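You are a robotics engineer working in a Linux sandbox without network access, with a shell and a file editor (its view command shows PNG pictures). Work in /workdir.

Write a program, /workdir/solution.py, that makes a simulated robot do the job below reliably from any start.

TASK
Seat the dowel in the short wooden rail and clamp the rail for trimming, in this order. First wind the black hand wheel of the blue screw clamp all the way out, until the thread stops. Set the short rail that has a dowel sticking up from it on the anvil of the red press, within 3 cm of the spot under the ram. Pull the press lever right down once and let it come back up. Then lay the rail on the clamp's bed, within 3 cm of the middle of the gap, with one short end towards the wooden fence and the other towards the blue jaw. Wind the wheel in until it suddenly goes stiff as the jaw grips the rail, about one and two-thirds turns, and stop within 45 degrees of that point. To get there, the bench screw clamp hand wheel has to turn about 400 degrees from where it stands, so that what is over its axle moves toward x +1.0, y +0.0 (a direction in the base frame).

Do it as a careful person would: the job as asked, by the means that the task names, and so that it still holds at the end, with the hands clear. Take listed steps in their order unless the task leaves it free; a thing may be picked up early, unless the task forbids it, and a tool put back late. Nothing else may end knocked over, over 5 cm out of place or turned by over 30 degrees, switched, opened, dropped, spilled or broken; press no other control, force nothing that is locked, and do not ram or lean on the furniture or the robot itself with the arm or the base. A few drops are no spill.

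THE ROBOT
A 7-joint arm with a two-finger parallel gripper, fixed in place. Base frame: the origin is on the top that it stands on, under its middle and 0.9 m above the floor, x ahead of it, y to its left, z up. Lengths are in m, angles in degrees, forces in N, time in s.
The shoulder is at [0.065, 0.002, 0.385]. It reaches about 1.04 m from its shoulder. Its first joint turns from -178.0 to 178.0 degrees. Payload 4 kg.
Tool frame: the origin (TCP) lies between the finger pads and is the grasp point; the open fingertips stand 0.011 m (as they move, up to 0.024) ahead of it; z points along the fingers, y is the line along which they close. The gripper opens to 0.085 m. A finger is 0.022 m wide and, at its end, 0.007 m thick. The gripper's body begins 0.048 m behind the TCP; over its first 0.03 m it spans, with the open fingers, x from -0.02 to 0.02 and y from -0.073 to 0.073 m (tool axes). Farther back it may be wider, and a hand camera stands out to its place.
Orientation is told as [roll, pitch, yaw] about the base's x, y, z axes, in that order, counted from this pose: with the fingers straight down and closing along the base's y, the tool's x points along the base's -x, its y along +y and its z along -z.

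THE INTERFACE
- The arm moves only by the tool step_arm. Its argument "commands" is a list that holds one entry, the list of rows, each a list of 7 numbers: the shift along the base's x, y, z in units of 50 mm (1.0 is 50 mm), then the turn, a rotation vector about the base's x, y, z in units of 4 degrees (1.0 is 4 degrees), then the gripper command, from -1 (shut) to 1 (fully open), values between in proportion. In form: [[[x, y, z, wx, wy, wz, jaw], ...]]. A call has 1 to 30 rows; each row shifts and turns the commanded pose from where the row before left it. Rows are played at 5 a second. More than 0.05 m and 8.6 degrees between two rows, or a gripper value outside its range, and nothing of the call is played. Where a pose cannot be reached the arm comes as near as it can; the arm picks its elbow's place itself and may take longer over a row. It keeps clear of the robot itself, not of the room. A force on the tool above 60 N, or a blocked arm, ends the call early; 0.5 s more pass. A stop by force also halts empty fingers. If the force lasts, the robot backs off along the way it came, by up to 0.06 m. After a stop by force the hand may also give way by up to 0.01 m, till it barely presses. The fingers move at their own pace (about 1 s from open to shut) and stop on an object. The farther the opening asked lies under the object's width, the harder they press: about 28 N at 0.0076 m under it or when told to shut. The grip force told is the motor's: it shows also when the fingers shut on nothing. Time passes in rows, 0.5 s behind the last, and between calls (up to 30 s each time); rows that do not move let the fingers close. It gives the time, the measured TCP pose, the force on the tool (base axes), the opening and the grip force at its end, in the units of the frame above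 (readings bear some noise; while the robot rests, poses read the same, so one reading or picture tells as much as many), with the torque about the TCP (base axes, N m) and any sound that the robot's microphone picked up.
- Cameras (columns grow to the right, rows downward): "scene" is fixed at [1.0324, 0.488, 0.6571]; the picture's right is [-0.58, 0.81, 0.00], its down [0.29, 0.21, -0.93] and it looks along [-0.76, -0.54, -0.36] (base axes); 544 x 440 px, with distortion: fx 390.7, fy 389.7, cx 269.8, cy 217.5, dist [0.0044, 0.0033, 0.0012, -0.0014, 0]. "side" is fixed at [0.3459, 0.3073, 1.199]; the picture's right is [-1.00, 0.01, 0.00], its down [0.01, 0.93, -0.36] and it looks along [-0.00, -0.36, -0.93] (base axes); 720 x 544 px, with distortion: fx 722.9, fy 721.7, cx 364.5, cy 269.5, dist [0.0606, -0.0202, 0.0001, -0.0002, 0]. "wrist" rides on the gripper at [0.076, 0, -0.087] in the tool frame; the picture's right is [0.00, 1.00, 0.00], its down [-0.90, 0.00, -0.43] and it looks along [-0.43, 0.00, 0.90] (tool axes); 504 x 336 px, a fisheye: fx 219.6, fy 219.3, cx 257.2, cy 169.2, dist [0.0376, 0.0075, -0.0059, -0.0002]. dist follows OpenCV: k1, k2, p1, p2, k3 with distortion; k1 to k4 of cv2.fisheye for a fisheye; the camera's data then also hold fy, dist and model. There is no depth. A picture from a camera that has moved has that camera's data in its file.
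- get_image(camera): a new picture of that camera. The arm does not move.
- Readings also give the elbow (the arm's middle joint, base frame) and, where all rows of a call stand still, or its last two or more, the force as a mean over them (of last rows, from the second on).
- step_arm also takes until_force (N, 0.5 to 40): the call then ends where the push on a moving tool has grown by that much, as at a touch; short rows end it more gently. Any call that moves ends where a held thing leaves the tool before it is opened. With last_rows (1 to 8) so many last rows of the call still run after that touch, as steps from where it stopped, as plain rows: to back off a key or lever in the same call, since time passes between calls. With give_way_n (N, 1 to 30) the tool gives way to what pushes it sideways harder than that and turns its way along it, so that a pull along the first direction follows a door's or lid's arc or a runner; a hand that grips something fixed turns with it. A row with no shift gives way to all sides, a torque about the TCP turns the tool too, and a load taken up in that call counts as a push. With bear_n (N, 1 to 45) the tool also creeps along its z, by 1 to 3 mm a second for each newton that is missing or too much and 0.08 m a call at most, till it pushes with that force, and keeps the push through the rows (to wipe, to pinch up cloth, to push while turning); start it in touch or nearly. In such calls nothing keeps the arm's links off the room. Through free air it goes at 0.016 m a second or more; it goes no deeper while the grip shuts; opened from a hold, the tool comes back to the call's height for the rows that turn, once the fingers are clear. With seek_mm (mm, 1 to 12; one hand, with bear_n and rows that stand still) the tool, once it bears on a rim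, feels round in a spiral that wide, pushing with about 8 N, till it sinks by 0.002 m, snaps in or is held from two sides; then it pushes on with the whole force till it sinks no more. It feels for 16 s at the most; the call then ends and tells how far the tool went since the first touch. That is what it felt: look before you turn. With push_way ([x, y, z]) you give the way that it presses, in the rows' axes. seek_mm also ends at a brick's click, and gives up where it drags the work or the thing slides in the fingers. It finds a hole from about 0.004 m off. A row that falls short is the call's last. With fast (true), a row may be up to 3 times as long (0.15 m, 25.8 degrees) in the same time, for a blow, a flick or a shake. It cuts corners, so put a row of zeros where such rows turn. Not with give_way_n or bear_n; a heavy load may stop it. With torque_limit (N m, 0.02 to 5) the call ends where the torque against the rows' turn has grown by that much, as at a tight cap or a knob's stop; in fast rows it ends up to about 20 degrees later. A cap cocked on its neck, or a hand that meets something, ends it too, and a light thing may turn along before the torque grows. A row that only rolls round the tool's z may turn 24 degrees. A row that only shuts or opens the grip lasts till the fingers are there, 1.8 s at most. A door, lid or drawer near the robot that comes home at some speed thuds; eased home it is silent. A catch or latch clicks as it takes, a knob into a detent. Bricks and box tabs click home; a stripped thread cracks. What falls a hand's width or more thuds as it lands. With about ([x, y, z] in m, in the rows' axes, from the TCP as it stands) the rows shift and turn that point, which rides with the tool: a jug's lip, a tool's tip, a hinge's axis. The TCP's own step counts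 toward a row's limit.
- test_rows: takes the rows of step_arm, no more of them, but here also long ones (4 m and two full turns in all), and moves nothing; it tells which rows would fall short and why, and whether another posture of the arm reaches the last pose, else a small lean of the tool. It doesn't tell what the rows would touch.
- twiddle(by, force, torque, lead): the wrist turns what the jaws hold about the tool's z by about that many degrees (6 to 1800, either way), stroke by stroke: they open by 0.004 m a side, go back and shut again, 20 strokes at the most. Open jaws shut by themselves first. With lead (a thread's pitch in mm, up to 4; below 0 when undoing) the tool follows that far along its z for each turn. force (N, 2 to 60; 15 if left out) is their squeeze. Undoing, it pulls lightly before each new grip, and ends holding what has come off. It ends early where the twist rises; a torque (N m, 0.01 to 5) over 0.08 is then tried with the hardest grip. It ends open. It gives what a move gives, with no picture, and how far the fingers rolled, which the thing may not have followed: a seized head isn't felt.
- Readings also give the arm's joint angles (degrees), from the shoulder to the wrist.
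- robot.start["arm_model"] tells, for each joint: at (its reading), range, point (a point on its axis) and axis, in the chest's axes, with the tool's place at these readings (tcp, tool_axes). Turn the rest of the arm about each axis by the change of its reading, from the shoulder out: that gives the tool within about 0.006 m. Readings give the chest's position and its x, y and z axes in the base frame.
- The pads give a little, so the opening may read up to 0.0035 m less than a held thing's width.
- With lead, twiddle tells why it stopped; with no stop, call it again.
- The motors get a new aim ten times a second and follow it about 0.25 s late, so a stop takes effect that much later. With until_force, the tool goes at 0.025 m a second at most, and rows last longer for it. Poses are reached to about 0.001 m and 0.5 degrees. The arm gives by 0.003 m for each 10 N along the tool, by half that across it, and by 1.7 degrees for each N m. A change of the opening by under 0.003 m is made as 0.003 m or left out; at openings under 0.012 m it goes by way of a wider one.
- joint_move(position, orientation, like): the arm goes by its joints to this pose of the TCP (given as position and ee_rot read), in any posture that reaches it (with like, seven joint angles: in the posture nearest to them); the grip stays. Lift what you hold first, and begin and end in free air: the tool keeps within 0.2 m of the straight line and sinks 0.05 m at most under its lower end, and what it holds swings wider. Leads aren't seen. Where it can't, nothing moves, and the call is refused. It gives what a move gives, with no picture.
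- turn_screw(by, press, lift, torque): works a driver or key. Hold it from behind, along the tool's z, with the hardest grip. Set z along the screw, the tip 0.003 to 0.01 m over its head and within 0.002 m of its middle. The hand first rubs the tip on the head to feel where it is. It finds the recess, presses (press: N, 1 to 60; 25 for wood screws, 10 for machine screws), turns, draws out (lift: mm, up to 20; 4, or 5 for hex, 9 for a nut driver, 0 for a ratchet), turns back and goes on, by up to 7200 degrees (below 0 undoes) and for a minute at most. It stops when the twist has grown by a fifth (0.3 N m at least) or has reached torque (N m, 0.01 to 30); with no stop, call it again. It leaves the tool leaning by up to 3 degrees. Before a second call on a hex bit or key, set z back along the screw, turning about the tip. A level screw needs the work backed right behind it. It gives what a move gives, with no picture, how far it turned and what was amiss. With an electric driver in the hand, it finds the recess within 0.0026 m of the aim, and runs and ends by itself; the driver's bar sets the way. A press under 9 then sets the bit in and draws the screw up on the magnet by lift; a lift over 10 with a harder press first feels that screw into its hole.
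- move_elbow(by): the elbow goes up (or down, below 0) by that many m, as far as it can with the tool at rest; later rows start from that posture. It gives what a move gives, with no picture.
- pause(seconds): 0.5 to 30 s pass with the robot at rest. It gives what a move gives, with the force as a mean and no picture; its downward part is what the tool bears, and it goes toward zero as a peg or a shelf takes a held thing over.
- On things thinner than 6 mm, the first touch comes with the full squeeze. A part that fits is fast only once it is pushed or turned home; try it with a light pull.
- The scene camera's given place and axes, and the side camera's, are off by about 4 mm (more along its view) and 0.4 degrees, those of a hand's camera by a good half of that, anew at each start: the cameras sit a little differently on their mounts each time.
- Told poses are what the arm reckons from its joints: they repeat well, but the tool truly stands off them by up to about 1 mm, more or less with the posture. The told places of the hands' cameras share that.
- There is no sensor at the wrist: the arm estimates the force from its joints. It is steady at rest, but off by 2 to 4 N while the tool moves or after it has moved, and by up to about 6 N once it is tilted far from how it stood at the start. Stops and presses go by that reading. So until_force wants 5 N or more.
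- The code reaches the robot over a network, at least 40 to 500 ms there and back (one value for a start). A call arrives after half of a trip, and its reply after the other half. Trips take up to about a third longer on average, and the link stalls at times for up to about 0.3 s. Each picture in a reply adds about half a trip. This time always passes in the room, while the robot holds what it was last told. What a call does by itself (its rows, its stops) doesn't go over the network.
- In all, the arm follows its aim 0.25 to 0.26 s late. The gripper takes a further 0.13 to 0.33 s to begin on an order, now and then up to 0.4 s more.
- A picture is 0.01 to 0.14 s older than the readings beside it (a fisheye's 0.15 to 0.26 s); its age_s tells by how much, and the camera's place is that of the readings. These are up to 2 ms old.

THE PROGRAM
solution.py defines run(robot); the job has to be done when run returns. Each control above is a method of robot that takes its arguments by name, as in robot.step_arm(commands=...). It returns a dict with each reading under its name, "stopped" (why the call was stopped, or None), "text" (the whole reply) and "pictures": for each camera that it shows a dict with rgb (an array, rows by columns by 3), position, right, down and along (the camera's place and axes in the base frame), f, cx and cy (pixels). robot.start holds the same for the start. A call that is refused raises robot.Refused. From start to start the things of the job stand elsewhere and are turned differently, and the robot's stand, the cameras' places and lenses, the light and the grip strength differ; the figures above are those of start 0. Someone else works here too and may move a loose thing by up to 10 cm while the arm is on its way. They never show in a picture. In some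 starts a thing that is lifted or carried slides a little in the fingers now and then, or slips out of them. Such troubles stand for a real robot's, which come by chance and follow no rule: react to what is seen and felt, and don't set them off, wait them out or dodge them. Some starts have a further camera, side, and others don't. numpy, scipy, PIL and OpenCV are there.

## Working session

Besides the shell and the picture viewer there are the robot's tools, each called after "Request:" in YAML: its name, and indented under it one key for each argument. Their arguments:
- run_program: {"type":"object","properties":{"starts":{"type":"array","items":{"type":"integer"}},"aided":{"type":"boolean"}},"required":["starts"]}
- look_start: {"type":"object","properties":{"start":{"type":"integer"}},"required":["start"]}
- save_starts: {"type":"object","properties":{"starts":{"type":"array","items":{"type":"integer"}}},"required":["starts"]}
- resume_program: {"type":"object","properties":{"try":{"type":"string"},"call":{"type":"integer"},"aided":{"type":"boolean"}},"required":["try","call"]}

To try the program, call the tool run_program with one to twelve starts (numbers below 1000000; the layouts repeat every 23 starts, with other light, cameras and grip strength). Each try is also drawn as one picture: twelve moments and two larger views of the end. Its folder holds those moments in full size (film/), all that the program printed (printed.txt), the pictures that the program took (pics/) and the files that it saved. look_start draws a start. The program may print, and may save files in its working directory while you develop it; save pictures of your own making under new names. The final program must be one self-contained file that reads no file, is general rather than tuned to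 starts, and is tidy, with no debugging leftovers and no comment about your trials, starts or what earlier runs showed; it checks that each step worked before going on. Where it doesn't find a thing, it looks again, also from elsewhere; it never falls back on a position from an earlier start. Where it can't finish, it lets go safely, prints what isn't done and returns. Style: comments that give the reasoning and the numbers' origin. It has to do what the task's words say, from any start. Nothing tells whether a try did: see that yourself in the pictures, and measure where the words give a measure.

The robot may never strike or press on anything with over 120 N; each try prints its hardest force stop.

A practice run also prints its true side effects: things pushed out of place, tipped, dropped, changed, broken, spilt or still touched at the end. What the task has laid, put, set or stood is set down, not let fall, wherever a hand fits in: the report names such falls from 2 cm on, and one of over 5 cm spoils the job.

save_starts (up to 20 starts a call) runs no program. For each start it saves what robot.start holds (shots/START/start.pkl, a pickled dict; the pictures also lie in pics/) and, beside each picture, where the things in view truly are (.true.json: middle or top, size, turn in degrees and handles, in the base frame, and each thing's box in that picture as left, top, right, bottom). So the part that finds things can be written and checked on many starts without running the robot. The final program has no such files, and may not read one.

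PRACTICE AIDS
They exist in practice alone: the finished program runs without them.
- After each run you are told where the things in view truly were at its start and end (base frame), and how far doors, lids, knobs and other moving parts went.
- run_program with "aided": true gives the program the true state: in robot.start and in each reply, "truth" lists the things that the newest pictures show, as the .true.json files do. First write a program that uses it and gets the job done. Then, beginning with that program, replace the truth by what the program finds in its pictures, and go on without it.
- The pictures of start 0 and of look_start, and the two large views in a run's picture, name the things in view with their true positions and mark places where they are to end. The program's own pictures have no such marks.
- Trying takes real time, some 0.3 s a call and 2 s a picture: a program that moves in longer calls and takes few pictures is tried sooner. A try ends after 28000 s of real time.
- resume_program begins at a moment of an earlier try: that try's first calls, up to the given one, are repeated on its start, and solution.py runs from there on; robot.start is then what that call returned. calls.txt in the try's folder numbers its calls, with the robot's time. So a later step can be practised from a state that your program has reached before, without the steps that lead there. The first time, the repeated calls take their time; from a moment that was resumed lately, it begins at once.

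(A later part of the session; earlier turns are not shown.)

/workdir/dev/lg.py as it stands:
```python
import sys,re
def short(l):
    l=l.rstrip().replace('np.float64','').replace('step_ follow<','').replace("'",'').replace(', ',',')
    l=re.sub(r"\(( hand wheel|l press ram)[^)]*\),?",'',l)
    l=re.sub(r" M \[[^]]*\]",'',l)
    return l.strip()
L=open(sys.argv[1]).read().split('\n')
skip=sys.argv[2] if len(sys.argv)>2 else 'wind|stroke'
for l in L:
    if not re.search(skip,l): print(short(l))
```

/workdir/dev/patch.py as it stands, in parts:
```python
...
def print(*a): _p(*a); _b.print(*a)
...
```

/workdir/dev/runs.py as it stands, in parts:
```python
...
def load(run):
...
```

```bash
cd /workdir/dev && python3 moves.py '014*'; for s in 17 10 19; do echo "=== $s"; python3 lg.py ../runs/014_start$s/log.txt 'wind|stroke|lever|survey|travel|read_wheel|draw_back' | grep -v "^== see_rail True" | sed -n '/wound out/,$p' | sed 's/(press lever[^)]*),\?//; s/stopped in row/STOP/' | cut -c1-140 | grep 'pic\|move_in <\|feel<\|lower\|grip<pick.* 0.0[0-6]\|False' | head -$([ $s = 17 ] && echo 34 || echo 12); done; python3 - <<'E'
import json,glob
f=glob.glob('/workdir/shots/0/pics/*scene.true.json')[0]; T=json.load(open(f)); print(str(T)[:300])
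E
```

```text
014_start10  picks  7
014_start17  picks  7
014_start19  picks  10  DROP@#154  DROP@#168
=== 17
#68 grip<pick 112.7 [0.3388,0.4156,0.1698] [0.2,-15.0,-44.9] F [1.3,-1.2,-0.9] 0.0853 0.1 [66,44,3,90,16,52,60]
#69 move_in<pick 113.9 [0.3485,0.4064,0.1211] [0.1,-15.0,-44.9] F [0.0,-0.8,-1.4] 0.0853 0.0 [66,49,4,92,16,45,60]
#70 feel<move_in 117.0 [0.3594,0.396,0.0633] [0.1,-15.0,-44.9] F [0.3,0.3,-0.3] 0.0853 0.1 [65,55,5,93,17,38,59]
#71 grip<pick 119.0 [0.3594,0.396,0.0633] [0.1,-15.0,-44.9] F [0.4,0.1,-0.2] 0.01 35.8 [65,55,5,93,17,38,59]
#74 lower<carry 125.5 [0.3306,0.362,0.0632] [0.0,-15.0,-44.0] F [-0.4,1.0,0.5] 0.01 35.8 [67,52,6,102,18,32,57] STOP 15: the force on the to
#85 grip<pick 141.8 [0.2689,0.4209,0.1215] [0.0,-29.8,-44.0] F [-0.6,-1.5,-2.2] 0.0853 0.0 [79,54,-1,87,29,60,37]
#86 move_in<pick 143.0 [0.287,0.4034,0.0778] [0.0,-29.8,-44.1] F [-0.4,0.9,0.3] 0.0853 0.1 [77,57,0,90,32,53,35]
#87 feel<move_in 146.1 [0.309,0.3828,0.0266] [0.0,-29.8,-44.1] F [-0.5,0.1,-0.7] 0.0853 0.1 [76,62,2,92,34,46,33]
#88 grip<pick 148.2 [0.3088,0.3831,0.027] [0.0,-29.8,-44.0] F [-0.6,0.0,-1.0] 0.06 34.9 [76,62,2,92,34,46,33]
#93 feel<carry 158.9 [0.4871,0.364,0.0669] [0.1,-30.1,-44.5] F [-1.1,1.7,-2.7] 0.06 34.7 [57,62,2,79,37,51,53]
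#94 lower<carry 160.8 [0.4874,0.3641,0.057] [0.1,-30.0,-44.5] F [-0.6,0.4,-0.8] 0.06 35.2 [57,63,2,79,37,50,52] STOP 5: the force on the too
#105 feel<move_in 181.2 [0.5182,0.2636,0.4609] [-8.2,29.7,-138.4] F [0.3,-0.7,-0.4] 0.0853 0.0 [17,12,-2,90,-22,55,34]
#130 grip<pick 220.3 [0.4493,0.4008,0.1513] [0.1,-30.2,-44.9] F [0.2,1.5,-1.7] 0.0853 0.0 [61,55,0,76,34,62,54]
#131 move_in<pick 221.5 [0.4677,0.3835,0.1086] [0.1,-30.3,-44.9] F [-0.8,-0.4,-0.3] 0.0853 0.0 [59,59,0,78,35,57,53]
#132 feel<move_in 224.5 [0.4891,0.3617,0.0564] [0.1,-30.3,-44.9] F [-0.2,-0.5,-1.1] 0.0853 0.0 [57,64,2,79,37,50,52]
#133 grip<pick 226.7 [0.4889,0.3617,0.0568] [0.1,-30.3,-44.9] F [-0.4,-0.6,0.1] 0.06 35.9 [57,63,2,79,37,50,52]
#136 lower<carry 234.0 [0.3093,0.3824,0.0265] [0.1,-30.2,-44.4] F [-0.2,0.5,0.0] 0.06 35.3 [75,63,2,92,35,47,32] STOP 15: the force on the t
#147 grip<pick 248.8 [0.3119,0.3785,0.1328] [0.0,-15.0,-44.1] F [0.1,0.1,-1.1] 0.0853 0.1 [64,44,-2,100,23,43,52]
#148 move_in<pick 250.2 [0.3217,0.3691,0.0842] [0.0,-15.0,-44.2] F [-0.6,0.1,-1.0] 0.0853 0.0 [64,49,0,102,25,36,51]
#149 feel<move_in 253.4 [0.3326,0.3593,0.0271] [0.0,-15.0,-44.2] F [-1.3,-0.1,0.3] 0.0853 0.1 [64,56,2,102,27,29,49]
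#150 grip<pick 255.5 [0.3326,0.3597,0.0272] [0.1,-15.0,-44.2] F [-0.9,0.1,0.9] 0.06 35.7 [64,56,2,102,27,29,49]
#155 feel<carry 267.5 [0.3303,0.1088,0.0668] [-0.1,-14.9,-45.0] F [1.1,0.3,-3.1] 0.06 35.0 [58,48,28,140,38,-9,58]
#156 lower<carry 270.1 [0.3302,0.1084,0.0446] [0.1,-15.1,-45.2] F [-0.1,0.7,0.5] 0.06 35.4 [59,54,29,140,36,-14,58] STOP 9: the force on the
#169 feel<move_in 290.3 [0.1058,0.3231,0.0457] [-33.0,-12.8,-36.8] F [-0.9,1.0,0.1] 0.0853 0.0 [78,62,0,94,-4,60,64]
=== 10
#66 grip<pick 132.7 [0.5129,0.4663,0.1438] [-0.3,-39.8,0.0] F [-2.4,1.7,1.7] 0.0853 0.1 [61,54,0,88,68,38,62]
#67 move_in<pick 134.4 [0.5459,0.4654,0.1051] [-0.4,-39.8,0.0] F [-0.1,2.0,1.8] 0.0853 0.0 [59,60,1,84,70,35,62]
#68 feel<move_in 137.7 [0.5838,0.466,0.0595] [-0.3,-39.8,0.0] F [0.1,0.7,1.1] 0.0853 0.1 [56,66,2,78,71,32,62]
#69 grip<pick 140.2 [0.5836,0.4662,0.0599] [-0.3,-39.8,0.0] F [-0.4,-0.3,2.3] 0.0096 33.2 [56,66,2,78,72,32,62]
#72 lower<carry 151.3 [0.3206,0.3579,0.0599] [0.1,-40.3,0.4] F [0.2,0.5,1.9] 0.0096 33.0 [85,58,6,122,99,35,0] STOP 15: the force on the too
#83 grip<pick 172.5 [0.2686,0.4205,0.1212] [0.5,-29.7,-44.0] F [-0.9,-1.0,0.1] 0.0853 0.0 [82,53,4,88,26,58,40]
#84 move_in<pick 174.0 [0.2874,0.4033,0.078] [0.3,-29.9,-44.0] F [-2.0,0.7,1.6] 0.0853 0.0 [80,57,5,90,28,52,38]
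#85 feel<move_in 177.2 [0.3088,0.3824,0.0259] [0.3,-29.9,-44.0] F [-1.0,0.6,-0.6] 0.0853 0.1 [78,62,6,92,30,44,36]
#86 grip<pick 179.4 [0.3087,0.3829,0.0267] [0.4,-29.8,-44.0] F [-1.2,1.0,-0.2] 0.0601 32.6 [78,62,6,92,30,44,36]
#91 feel<carry 191.3 [0.486,0.3647,0.067] [0.4,-29.6,-44.5] F [-0.4,0.8,-0.7] 0.0601 32.1 [60,62,7,80,31,48,56]
#92 lower<carry 193.4 [0.4863,0.3655,0.0571] [0.2,-30.4,-44.5] F [-0.3,-0.5,0.2] 0.0601 32.0 [61,64,8,79,31,48,56] STOP 5: the force on the 
#103 feel<move_in 218.5 [0.5162,0.2632,0.4612] [-8.1,29.5,-138.5] F [1.4,0.5,1.6] 0.0853 0.1 [18,12,-2,91,-22,55,34]
=== 19
#71 grip<pick 111.3 [0.197,0.3361,0.169] [0.2,-14.8,-45.0] F [-1.2,0.6,-0.6] 0.0848 0.1 [76,34,-2,114,21,42,40]
#72 move_in<pick 112.5 [0.2064,0.3269,0.1208] [0.2,-14.8,-45.0] F [0.2,0.8,-1.2] 0.0848 0.1 [76,40,0,117,24,33,37]
#73 feel<move_in 115.4 [0.2174,0.3172,0.0634] [0.2,-14.8,-45.0] F [-1.5,-0.2,-0.4] 0.0848 0.1 [77,48,3,119,27,23,34]
#74 grip<pick 117.5 [0.2172,0.317,0.0632] [0.2,-14.8,-44.9] F [-1.4,-0.2,-0.6] 0.01 30.0 [77,48,3,119,27,23,34]
#77 lower<carry 124.8 [0.3323,0.3622,0.0634] [0.3,-14.9,-45.4] F [-1.1,-0.3,0.2] 0.01 31.2 [63,52,0,102,26,34,49] STOP 15: the force on the 
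#87 grip<pick 139.3 [0.2727,0.4227,0.1218] [0.1,-29.8,-45.9] F [-1.2,-0.2,-1.6] 0.0848 0.1 [80,54,1,86,27,61,38]
#88 move_in<pick 140.5 [0.2901,0.4044,0.0782] [0.1,-29.8,-45.9] F [-0.7,0.1,-0.3] 0.0848 0.0 [79,58,4,89,28,54,37]
#89 feel<move_in 143.6 [0.3109,0.3828,0.0268] [0.1,-29.8,-45.9] F [-1.7,0.2,-0.9] 0.0848 0.1 [77,63,5,91,30,46,36]
#90 grip<pick 145.4 [0.3109,0.3832,0.0272] [0.2,-29.8,-45.9] F [-2.3,-0.5,-0.3] 0.06 30.3 [77,63,5,91,30,46,35]
#95 feel<carry 155.8 [0.4857,0.362,0.0664] [0.2,-30.0,-45.1] F [-1.0,0.6,-1.9] 0.06 30.7 [59,62,6,80,33,49,54]
#96 lower<carry 157.7 [0.4859,0.3631,0.0579] [0.3,-30.4,-45.2] F [-1.4,0.3,0.1] 0.06 30.3 [60,63,6,79,33,49,54] STOP 5: the force on the too
#107 feel<move_in 177.4 [0.5178,0.2609,0.4605] [-8.0,29.9,-139.0] F [-1.3,1.9,-1.5] 0.0852 0.1 [18,12,-1,91,-23,54,34]
{'time_s': 0.0, 'things': [{'name': 'bench screw clamp hand wheel', 'centre': [0.297, 0.142, 0.04], 'handles': [[0.28, 0.171, 0.025]], 'moves': 'turns', 'axis': [0.0, -1.0, 0.0], 'pivot': [0.3, 0.141, 0.042], 'now': 400.0, 'shut_open': [0.0, 1800.0], 'box': [320, 319, 353, 348]}, {'name': 'rail with
```

View /workdir/runs/014_start17/film.png

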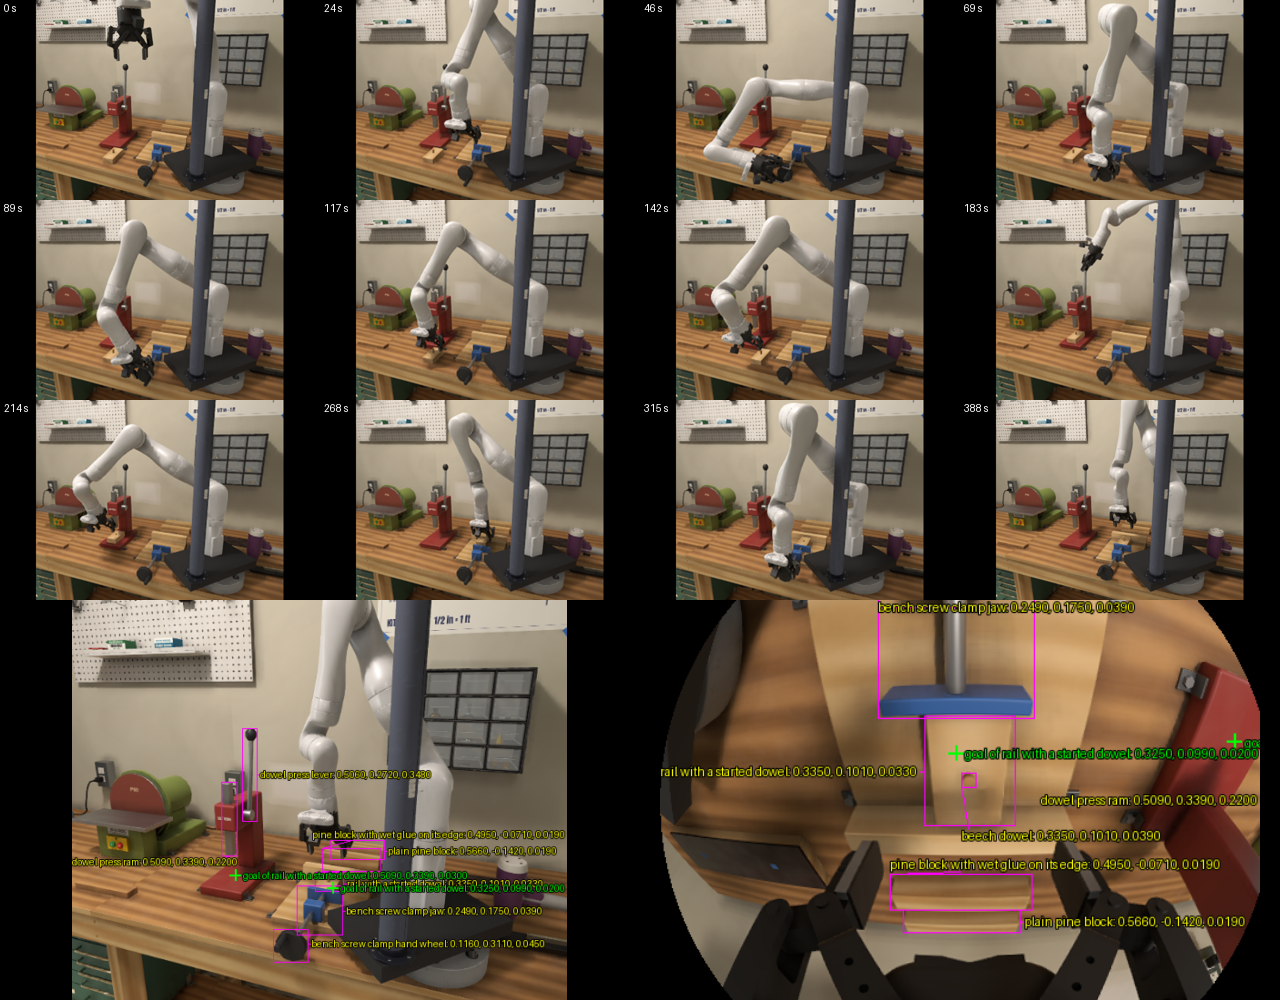

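```bash
cd /workdir/dev && cat build.sh && wc -l src/* && cat src/d_job.py
```

```text
cd /workdir/dev; cat src/*.py > ../solution.py; [ "$1" = clean ] || cat ${1:-patch.py} >> ../solution.py; python3 -m py_compile ../solution.py; wc -l ../solution.py
  220 src/a_geo.py
  317 src/b_vis.py
  130 src/c_arm.py
  479 src/d_job.py
 1146 total
# ------------------------------------------------------------------------------------------ job

WHEEL_AT_START = 400                            # as the task tells; only a first guess
WHEEL_TIGHT = (OPEN_GAP - RAIL_LENGTH) / LEAD   # about 600, the task's one and two-thirds turns
STROKE = -4.0, 68.0     # how far the hand may swing over the wheel: clear of the mast on one side
#                         and of the bench on the other, and two of the rim's ten flats apart
STIFF = 1.2             # N m; on a free wheel the reading strays by up to 0.8 from its median
SMALL_STEP = 3          # the arm gives 1.7 for each N m, so a step adds 1.8 N m at the very most
OVERRUN = 30            # how far the hand turns on past the expected end before the peg is read
LEVER_MEETS, LEVER_STOPS = 50.5, 79.5   # measured: where the ram meets the dowel, and has it home
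CARRY_HEIGHT = 0.04     # of the rail's underside: 0.01 m over the anvil, and no great fall
NARROW = 0.074          # an opening for tight places, with 7 mm to each side of the rail

# A grip is the tool's pose in the rail's frame, and the width of what is between the pads.
Grip = namedtuple("Grip", "pose width")

# At 0.026 m the fingertips stay 4 mm over what the rail lies on. Under the ram the hand fits only
# leaning far out and near the rail's end; in the clamp the camera clears the nut only with the
# hand more upright and in the rail's middle.
PRESS_GRIP = Grip(hand(0, 0.035, 0.026, 30), RAIL_WIDTH)
CLAMP_GRIP = Grip(hand(0, 0, 0.026, 15), RAIL_WIDTH)
# For a rail in a tight place: other leans, a shallow grip, a slight roll.
OTHER_GRIPS = [Grip(shift(0, y, z) @ turn("y", roll) @ hand(0, 0, 0, lean), RAIL_WIDTH)
               for z, roll in ((0.026, 0), (0.038, 0), (0.03, 11), (0.03, -11))
               for y, lean in ((0, 15), (0.035, 30), (0, 0), (0.03, 15), (0.035, 45), (0.045, 45),
                               (0, -15), (-0.03, 0))]
# As a last resort, the fingertips take the dowel while it stands out: that works from any side.
DOWEL_GRIPS = [Grip(turn("z", yaw) @ hand(0, 0, 0.046, lean) @ shift(z=-0.018), 2 * DOWEL_RADIUS)
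               for lean, yaw in product((15, 40), (0, 45, -45, 90, -90))]


class Job:
    def __init__(self, robot):
        self.arm = Arm(robot)
        self.mount = np.eye(4)
        self.clamp = self.press = self.rail = None
        self.wheel, self.dowel = WHEEL_AT_START, DOWEL_STARTED
        self.grip = None  # set while the rail is in the hand

    # ---- getting about

    def fixtures(self):
        return (clamp_parts(self.clamp, self.wheel)
                + (press_parts(self.press) if self.press is not None else []))

    def route(self, start, goal, opening=OPEN, load=()):
        """The shortest clear way between two tool poses, or None. Detours lead out to the open
        strip in front of the fixtures and, with an empty hand, up over them."""
        def detours(pose, other):
            x, y, z = (inv(self.clamp) @ pose)[:3, 3]
            out = shift(*max(0, 0.27 - y) * self.clamp[:3, 1]) @ pose
            if load:
                return [[], [out]]
            up = shift(z=max(0, other[2, 3] - z, 0.18 - z))
            return [[], [out], [up @ pose], [up @ out], [out, up @ out]]

        obstacles = self.fixtures() + STAND
        if not load and self.rail is not None:
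            obstacles += rail_parts(self.rail, self.dowel)
        ends = min(room([pose], opening, obstacles, load) for pose in (start, goal))
        if room([goal], opening, obstacles, load) < 0.002:
            return None
        ways = [[start, *first, *last[::-1], goal]
                for first, last in product(detours(start, goal), detours(goal, start))]
        ways.sort(key=lambda way: sum(apart(a, b)[0] + 0.01 for a, b in zip(way, way[1:])))
        for way in ways:
            if room(way, opening, obstacles, load) > min(0.012, ends - 0.002):
                return way[1:]
        return None

    def travel(self, goal):
        """Take the empty hand to a pose; tell whether it is there."""
        for _ in range(2):
            self.arm.aim = self.arm.tool
            way = self.route(self.arm.aim, goal, self.arm.opening)
            if way is None:
                return False
            for pose in way:
                if self.arm.follow([pose]):
                    raise Unfinished("the arm met something on its way")
                self.arm.raise_elbow()
            distance, angle = apart(self.arm.tool, goal)
            if distance < 0.003 and angle < 2:
                return True
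        return False

    def move_in(self, pose):
        """Come in along the fingers, feeling for the last 0.06 m; tell whether that was clear."""
        return not self.arm.follow([pose @ shift(z=-0.06)], speed=0.1) and self.arm.feel([pose])

    def draw_back(self, distance=0.08):
        """Leave along the fingers, the way that the hand comes in."""
        self.arm.follow([self.arm.aim @ shift(z=-distance)], speed=0.1)

    # ---- looking

    def look(self):
        return View(self.arm.picture(), self.arm.tool, self.arm.width, self.mount)

    def find_clamp(self, views):
        self.clamp = find_fixture_in(views, lambda f: clamp_parts(f, self.wheel), "blue", 0.05)
        return self.clamp is not None

    def find_press(self, views):
        self.press = find_fixture_in(views, press_parts, "red", 0.025)
        return self.press is not None

    def survey(self):
        """Find the clamp and the press from high up, then fit both and the camera's mount to
        close pictures. The mount's error shows because one of them is taken turned by 90."""
        arm, start = self.arm, self.arm.tool
        views = [View(arm.reading["pictures"]["wrist"], start, arm.width, self.mount)]
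        # Until the bench's place is known, the hand only looks about from where it is.
        glances = [start @ turn(axis, a) for axis, a in product("xy", (-25, 25))]
        while not self.find_clamp(views):
            if not glances:
                raise Unfinished("the clamp is not to be seen")
            arm.follow([glances.pop()])
            views.append(self.look())
        arm.grip(OPEN)
        # At 0.56 m a joint move, which may sink by 0.05 m, passes over the lever's knob.
        for x, y in ((0.14, 0.27), (0.05, 0.38), (0.2, 0.12), (0.03, 0.2)):
            if arm.swing_to(self.clamp @ hand(x, y, 0.56)):
                views.append(self.look())
                if self.find_press(views):
                    break
        else:
            raise Unfinished("the press is not to be seen")
        close = [self.look() for pose in (self.press @ hand(0, 0.22, 0.24, 35),
                                          self.clamp @ hand(0.15, 0.22, 0.24, 15),
                                          self.clamp @ flat(0.1, 0.22, -90) @ hand(0, 0, 0.2, 5),
                                          self.clamp @ hand(0.03, 0.28, 0.16, 20))
                 if self.travel(pose)]

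        def build(values):
            return clamp_parts(flat(*values[:3]), values[3]) + press_parts(flat(*values[4:7]))

        guess = [*self.clamp[:2, 3], heading(self.clamp), self.wheel,
                 *self.press[:2, 3], heading(self.press), *np.zeros(6)]
        spread = [0.02, 0.02, 5, 300, 0.02, 0.02, 5] + [0.003] * 3 + [0.3] * 3
        values = fit(views + close, build, guess, spread, [], (8, 6, 4, 3, 2, 2), calibrate=True)
        if len(close) < 3 or support(close, build(values), [])[0] < 0.5:
            raise Unfinished("the clamp and the press could not be measured")
        self.clamp, self.wheel, self.press = flat(*values[:3]), values[3], flat(*values[4:7])
        self.mount = mount_error(values[7:])
        for view in close[:2]:
            if self.rail is None:
                self.see_rail(view, apply(self.clamp, (0.26, 0.2, 0)), 0.33)

    def see_rail(self, view, centre, half):
        rail = find_rail_in(view, centre, half, self.rail, self.dowel, self.fixtures())
        if rail is not None:
            self.rail = rail
        return rail is not None

    def find_rail(self):
        """Look for the rail where it was last, and then over the whole bench."""
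        lookouts = [self.clamp @ hand(0.15, 0.22, 0.24, 15), self.press @ hand(0, 0.2, 0.2, 35),
                    self.press @ hand(0.13, 0.17, 0.22, 10), self.clamp @ hand(0.03, 0.2, 0.2, 20),
                    self.clamp @ hand(0.14, 0.05, 0.25, 15), self.clamp @ hand(0.2, 0.3, 0.4, 10)]
        if self.rail is not None:
            x, y = (inv(self.clamp) @ self.rail)[:2, 3]
            lookouts = [self.clamp @ hand(x, y + out, z, lean) for out, z, lean
                        in ((0.02, 0.15, 15), (0.1, 0.14, 30), (0.05, 0.2, 0))] + lookouts
        for pose in lookouts:
            if self.travel(pose) and self.see_rail(self.look(), apply(pose, (0, 0, 0.12)), 0.25):
                return
        raise Unfinished("the rail is not to be seen")

    # ---- the hand wheel

    def on_rim(self, swing, wheel):
        """The grip across the rim, swung about the axle. The bench leaves no room to come along
        the axle, so the hand comes from above, leaning out by 15 to clear the bench's edge."""
        return (wheel_frame(self.clamp, wheel) @ turn("y", swing) @ hand(0, 0.004, 0, 15)
                @ shift(z=-0.005))

    def read_wheel(self):
        """Correct the counted angle by where the crank peg is seen."""
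        self.wheel = wheel_angle(self.look(), wheel_frame(self.clamp, self.wheel), self.wheel)

    def stroke(self, swing, way, end, idle):
        """Turn the wheel with the hand swinging from one angle to the end of its range; `way` is
        1 for in and -1 for out. Near the expected end, or after any resistance, it goes in small
        steps and reads the torque at rest. That is compared with the `idle` torques, one from
        before each stroke. Gives the swing reached and whether the wheel went stiff."""
        arm, last, axle, wary = self.arm, STROKE[way < 0], self.clamp[:3, 1], False
        arm.grip(0)
        if abs(arm.width - WHEEL_WIDTH) > 0.008:
            raise Unfinished("the fingers did not close on the wheel")
        idle.append(way * axle @ arm.reading["moment"])
        while way * (swing - last) > 0.5 and way * (self.wheel - end) < OVERRUN:
            far = 0 if wary else way * (end - self.wheel) - 15
            by = min(max(far, SMALL_STEP), way * (swing - last))
            arc = [self.on_rim(swing - way * a, self.wheel + way * a)
                   for a in np.linspace(0, by, 1 + int(np.ceil(by / 6)))[1:]]
            if arm.follow(arc, **({"torque_limit": STIFF} if by > SMALL_STEP else {})):
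                rotation = difference(self.on_rim(swing, self.wheel), arm.tool)[1]
                by, wary = -way * axle @ rotation, True
            swing, self.wheel = swing - way * by, self.wheel + way * by
            if way * axle @ arm.reading["moment"] > np.median(idle) + STIFF:
                return swing, True
        return swing, False

    def swing_open(self, start, end):
        swings = np.linspace(start, end, 2 + int(abs(end - start) / 8))[1:]
        if self.arm.follow([self.on_rim(swing, self.wheel) for swing in swings], rate=42):
            raise Unfinished("the open hand caught at the wheel")

    def wind(self, end):
        """Wind the wheel stroke by stroke until it goes stiff; tell whether that was at `end`."""
        arm, middle, way = self.arm, np.mean(STROKE), 1 if end > 0 else -1
        if not self.travel(self.on_rim(middle, self.wheel) @ shift(z=-0.1)):
            raise Unfinished("the wheel is out of reach")
        self.read_wheel()
        idle = []
        for _ in range(4):
            if not self.move_in(self.on_rim(middle, self.wheel)):
                raise Unfinished("something is in the way at the wheel")
            before, swing, stiff = self.wheel, middle, False
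            goal = way * max(way * end, way * before)
            while not stiff and way * (self.wheel - goal) < OVERRUN:
                # Each stroke begins where the pads meet two flats, which come every 36.
                first = STROKE[way > 0] - way * 14
                first += wrap(-self.wheel - first, 36)
                self.swing_open(swing, first)
                swing, stiff = self.stroke(first, way, goal, idle)
                arm.grip(OPEN)
            self.swing_open(swing, middle)
            self.draw_back(0.1)
            arm.raise_elbow()
            counted = self.wheel
            self.read_wheel()
            # A grip of 22 N slips round a stiff wheel at about 1 N m, too little to be felt for
            # sure, but the wheel then falls behind the count. The peg is read to about 6.
            stiff = stiff or way * (counted - self.wheel) > 18
            # A wheel that seems stiff well before the end is tried once more.
            short = way * (end - self.wheel)
            if stiff and (short < 10 or abs(self.wheel - before) < 10) or short < -45:
                return abs(short) < 45
        return False

    def wind_out(self):
        if not self.wind(0):
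            raise Unfinished("the wheel did not come to its outer stop")
        print("The wheel is wound out to its stop.")

    # ---- the rail

    def choose_grip(self, wanted):
        """The first grip that has room, from either end: the tool's pose, the grip and the
        opening. The ways there and away with the rail are checked too."""
        obstacles = self.fixtures() + STAND
        others = OTHER_GRIPS + (DOWEL_GRIPS if self.dowel == DOWEL_STARTED else [])
        for least, grips in ((0.004, [wanted] + others), (0.001, others)):
            for grip, opening, half_turn in product(grips, (OPEN, NARROW), (0, 180)):
                tool = self.rail @ turn("z", half_turn) @ grip.pose
                lifted = shift(z=max(0.005, CARRY_HEIGHT - self.rail[2, 3])) @ tool
                way = [tool @ shift(z=-0.11), tool, lifted]
                faces_wall = tool[:3, 0] @ self.clamp[:3, 1] < -0.35
                if (not faces_wall and room([tool], opening, obstacles) > least
                        and room(way, opening, obstacles) > least
                        and self.route(self.arm.aim, way[0])
                        and any(self.way_for_rail(lifted, grip, at) for at in self.stopovers())):
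                    return tool, grip, opening
        raise Unfinished("the rail lies where the hand cannot take it")

    def still_there(self):
        """Look again from nearby; tell whether the rail is within 2.5 mm and 3 of where it was."""
        before = self.rail
        if not self.see_rail(self.look(), before[:3, 3], 0.15):
            return False
        distance, angle = apart(before, self.rail)
        return distance < 0.0025 and abs(wrap(angle, 180)) < 3

    def holding(self):
        return self.grip is not None and abs(self.arm.width - self.grip.width) < 0.005

    def held_rail(self):
        """Where the rail is by the hand's pose, unless it has slid."""
        return self.arm.aim @ inv(self.grip.pose)

    def pick(self, wanted):
        """Take the rail, by the wanted grip if that has room. Tells whether it is in the hand,
        which it is not if it has been moved from where it was seen."""
        arm = self.arm
        for _ in range(4):
            tool, grip, opening = self.choose_grip(wanted)
            if not self.travel(tool @ shift(z=-0.11)):
                raise Unfinished("there is no clear way to the rail")
            if self.still_there():
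                break
        else:
            return False
        arm.grip(opening)
        if self.move_in(tool):
            arm.grip(0)
            self.grip = grip
        if not self.holding():
            self.let_go()
        return self.holding()

    def way_for_rail(self, start, grip, place, approaches=(shift(),)):
        """Tool poses that bring the held rail over a place, or None. The last stretch begins at
        one of the `approaches`, which are shifts in the place's frame."""
        load = rail_parts(inv(grip.pose), self.dowel)
        over = shift(z=CARRY_HEIGHT - place[2, 3]) @ place
        end = over @ grip.pose
        for approach in approaches:
            way = self.route(start, over @ approach @ grip.pose, grip.width, load)
            if way and room([way[-1], end], grip.width, self.fixtures(), load) > 0.002:
                return way + [end]
        return None

    def stopovers(self):
        """Places on the open bench: in front of the space between the fixtures, and farther out."""
        return [self.press @ shift(x, 0.14) for x in (-0.11, 0.07)]

    def carry(self, place, approaches=(shift(),)):
        """Bring the held rail low over the bench to a place and set it down; tell whether it got
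        there. The last stretch is felt along, and gone back if the rail touches something."""
        arm = self.arm
        lift = max(0.0, CARRY_HEIGHT - self.held_rail()[2, 3])
        arm.follow([shift(z=lift) @ arm.aim], speed=0.06)
        way = self.holding() and self.way_for_rail(arm.aim, self.grip, place, approaches)
        if not way or arm.follow(way[:-1], speed=0.1, rate=25) or not self.holding():
            return False
        if place[2, 3] > 0:
            # A rail that has slid by over 6 mm may not clear the fixture's edge.
            if sag_in(self.look(), self.held_rail(), self.dowel, self.fixtures()) > 0.006:
                return False
            if not arm.feel(way[-1:]) or not self.holding():
                if self.holding():
                    arm.follow(way[-2:-1], speed=0.05)
                return False
        self.lower(place[2, 3])
        return True

    def lower(self, floor):
        """Go down until the rail bears on what is under it, 4 mm past the floor at most. A touch
        that comes early may be the force reading's drift, so it is tried again more firmly."""
        for force in (8, 14):
            down = shift(z=floor - 0.004 - self.held_rail()[2, 3]) @ self.arm.aim
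            self.arm.follow([down], speed=0.015, until_force=force)
            if not self.holding() or self.held_rail()[2, 3] < floor + 0.003:
                break

    def let_go(self):
        arm = self.arm
        if self.grip is not None:
            self.rail = self.held_rail()
        self.grip = None
        arm.grip(OPEN if room([arm.aim], OPEN, self.fixtures()) > 0 else NARROW)
        self.draw_back(0.11)
        arm.grip(OPEN)

    def lies_at(self, place, tolerance):
        """Look for the rail; tell whether it lies at a place, and along it to within 4."""
        self.find_rail()
        off = inv(place) @ self.rail
        return (abs(off[:3, 3]) < tolerance).all() and abs(wrap(heading(off), 180)) < 4

    def bring_rail(self, place, wanted, approaches, tolerance):
        """Get the rail to a place, in as many goes as it takes. If it cannot be taken by the grip
        that the place needs, or does not get in, it is first put down on the open bench."""
        for _ in range(12):
            if self.lies_at(place, tolerance):
                return
            if self.pick(wanted):
                down = self.grip is wanted and self.carry(place, approaches)
                down = down or any(self.holding() and self.carry(at) for at in self.stopovers())
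                if not down and self.holding():
                    self.lower(0.0)
                self.let_go()
        raise Unfinished("the rail could not be put in its place")

    # ---- the press

    def on_knob(self, angle):
        """The grip on the knob. The fingers close along the knob's way and turn with the lever,
        so that a pad pushes it squarely; by friction alone it slips at about 20 N."""
        return (lever_frame(self.press, angle) @ shift(z=LEVER_LENGTH) @ turn("y", -30)
                @ turn("z", -90) @ hand(0, 0, 0))

    def lever_state(self):
        """The lever's angle by where the hand is, and how hard the knob pushes back."""
        _, y, z = (inv(lever_frame(self.press, 0)) @ self.arm.tool)[:3, 3]
        angle = np.degrees(np.arctan2(y, z))
        return angle, -self.arm.force @ lever_frame(self.press, angle)[:3, 1]

    def lead_lever(self, start, end):
        """Go along the knob's arc; tell whether the knob is still in the fingers."""
        angles = np.linspace(start, end, 1 + max(1, int(np.ceil(abs(end - start) / 4))))[1:]
        self.arm.follow([self.on_knob(angle) for angle in angles], speed=0.1)
        return abs(self.arm.width - KNOB_WIDTH) < 0.004

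    def pull_lever(self, wary):
        """Pull the lever until it stops on the seated dowel, and lead it back up. Tells whether
        it did stop there. If `wary`, the pull is broken off where the ram should meet the dowel
        and does not, since the rail may have been moved while the hand was away."""
        arm = self.arm
        if not self.travel(self.on_knob(0) @ shift(z=-0.08)):
            raise Unfinished("the lever is out of reach")
        if not self.move_in(self.on_knob(0)):
            raise Unfinished("something is in the way at the lever")
        arm.grip(0)
        aim = LEVER_MEETS - 6
        held, seated = self.lead_lever(0, aim), False
        angle, idle = self.lever_state()
        while held and not seated:
            by = 6 if angle < LEVER_STOPS - 9 else 2
            held, aim, before = self.lead_lever(aim, aim + by), aim + by, angle
            angle, force = self.lever_state()
            # The hand gives by 1 degree for each 7 N, so at the stop it falls behind its aim.
            seated = held and angle - before < 0.4 * by and abs(angle - LEVER_STOPS) < 3
            missed = wary and LEVER_MEETS + 4 < angle < LEVER_MEETS + 12 and force < idle + 5
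            if missed or angle > LEVER_STOPS + 3 or aim > angle + 9:
                break
        if held:
            self.lead_lever(aim, 1)
        arm.grip(OPEN)
        self.draw_back()
        return seated

    # ---- the steps

    def seat_dowel(self):
        """The ram is 0.025 m square, so the whole dowel is under it within 5 mm of its middle."""
        for attempt in range(3):
            self.bring_rail(self.press @ shift(z=ANVIL_TOP), PRESS_GRIP, [shift(y=0.13)],
                            (0.005, 0.005, 0.004))
            print("The rail lies under the ram.")
            if self.pull_lever(wary=attempt == 0):
                self.dowel = DOWEL_SEATED
                print("The dowel is pressed home and the lever is back up.")
                return
        raise Unfinished("the lever did not come down on the dowel")

    def clamp_rail(self):
        """The rail goes 8 mm off the screw's line, away from the robot: the clamp stands so near
        that the elbow is almost at its limit there."""
        place = self.clamp @ shift(0.008, OPEN_GAP / 2, BED_TOP)
        for attempt in range(2):
            if attempt:
                self.wind_out()
            self.bring_rail(place, CLAMP_GRIP, [shift(x=0.15), shift(x=-0.15)],
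                            (0.01, 0.008, 0.004))
            print("The rail lies in the clamp's gap.")
            stiff = self.wind(WHEEL_TIGHT)
            self.rail = at_fence = place @ shift(y=(RAIL_LENGTH - OPEN_GAP) / 2)
            if self.lies_at(at_fence, (0.02, 0.005, 0.005)) and stiff:
                print(f"The rail is clamped; the wheel went stiff after {self.wheel:.0f} degrees.")
                return
        raise Unfinished("the jaw did not grip the rail")

    def give_up(self):
        """Set down what is held, open the hand and take it out of the way."""
        if self.holding():
            self.lower(0.0)
            self.let_go()
        else:
            self.arm.grip(OPEN)
            self.draw_back()


def run(robot):
    job = Job(robot)
    tasks = [("find the clamp and the press", job.survey),
             ("wind the wheel out", job.wind_out),
             ("seat the dowel in the press", job.seat_dowel),
             ("clamp the rail", job.clamp_rail)]
    for index, (_, task) in enumerate(tasks):
        try:
            task()
        except (Unfinished, robot.Refused) as reason:
            print(f"Stopped: {reason}. Not done:", "; ".join(name for name, _ in tasks[index:]))
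            job.give_up()
            return
    print("Done.")
```

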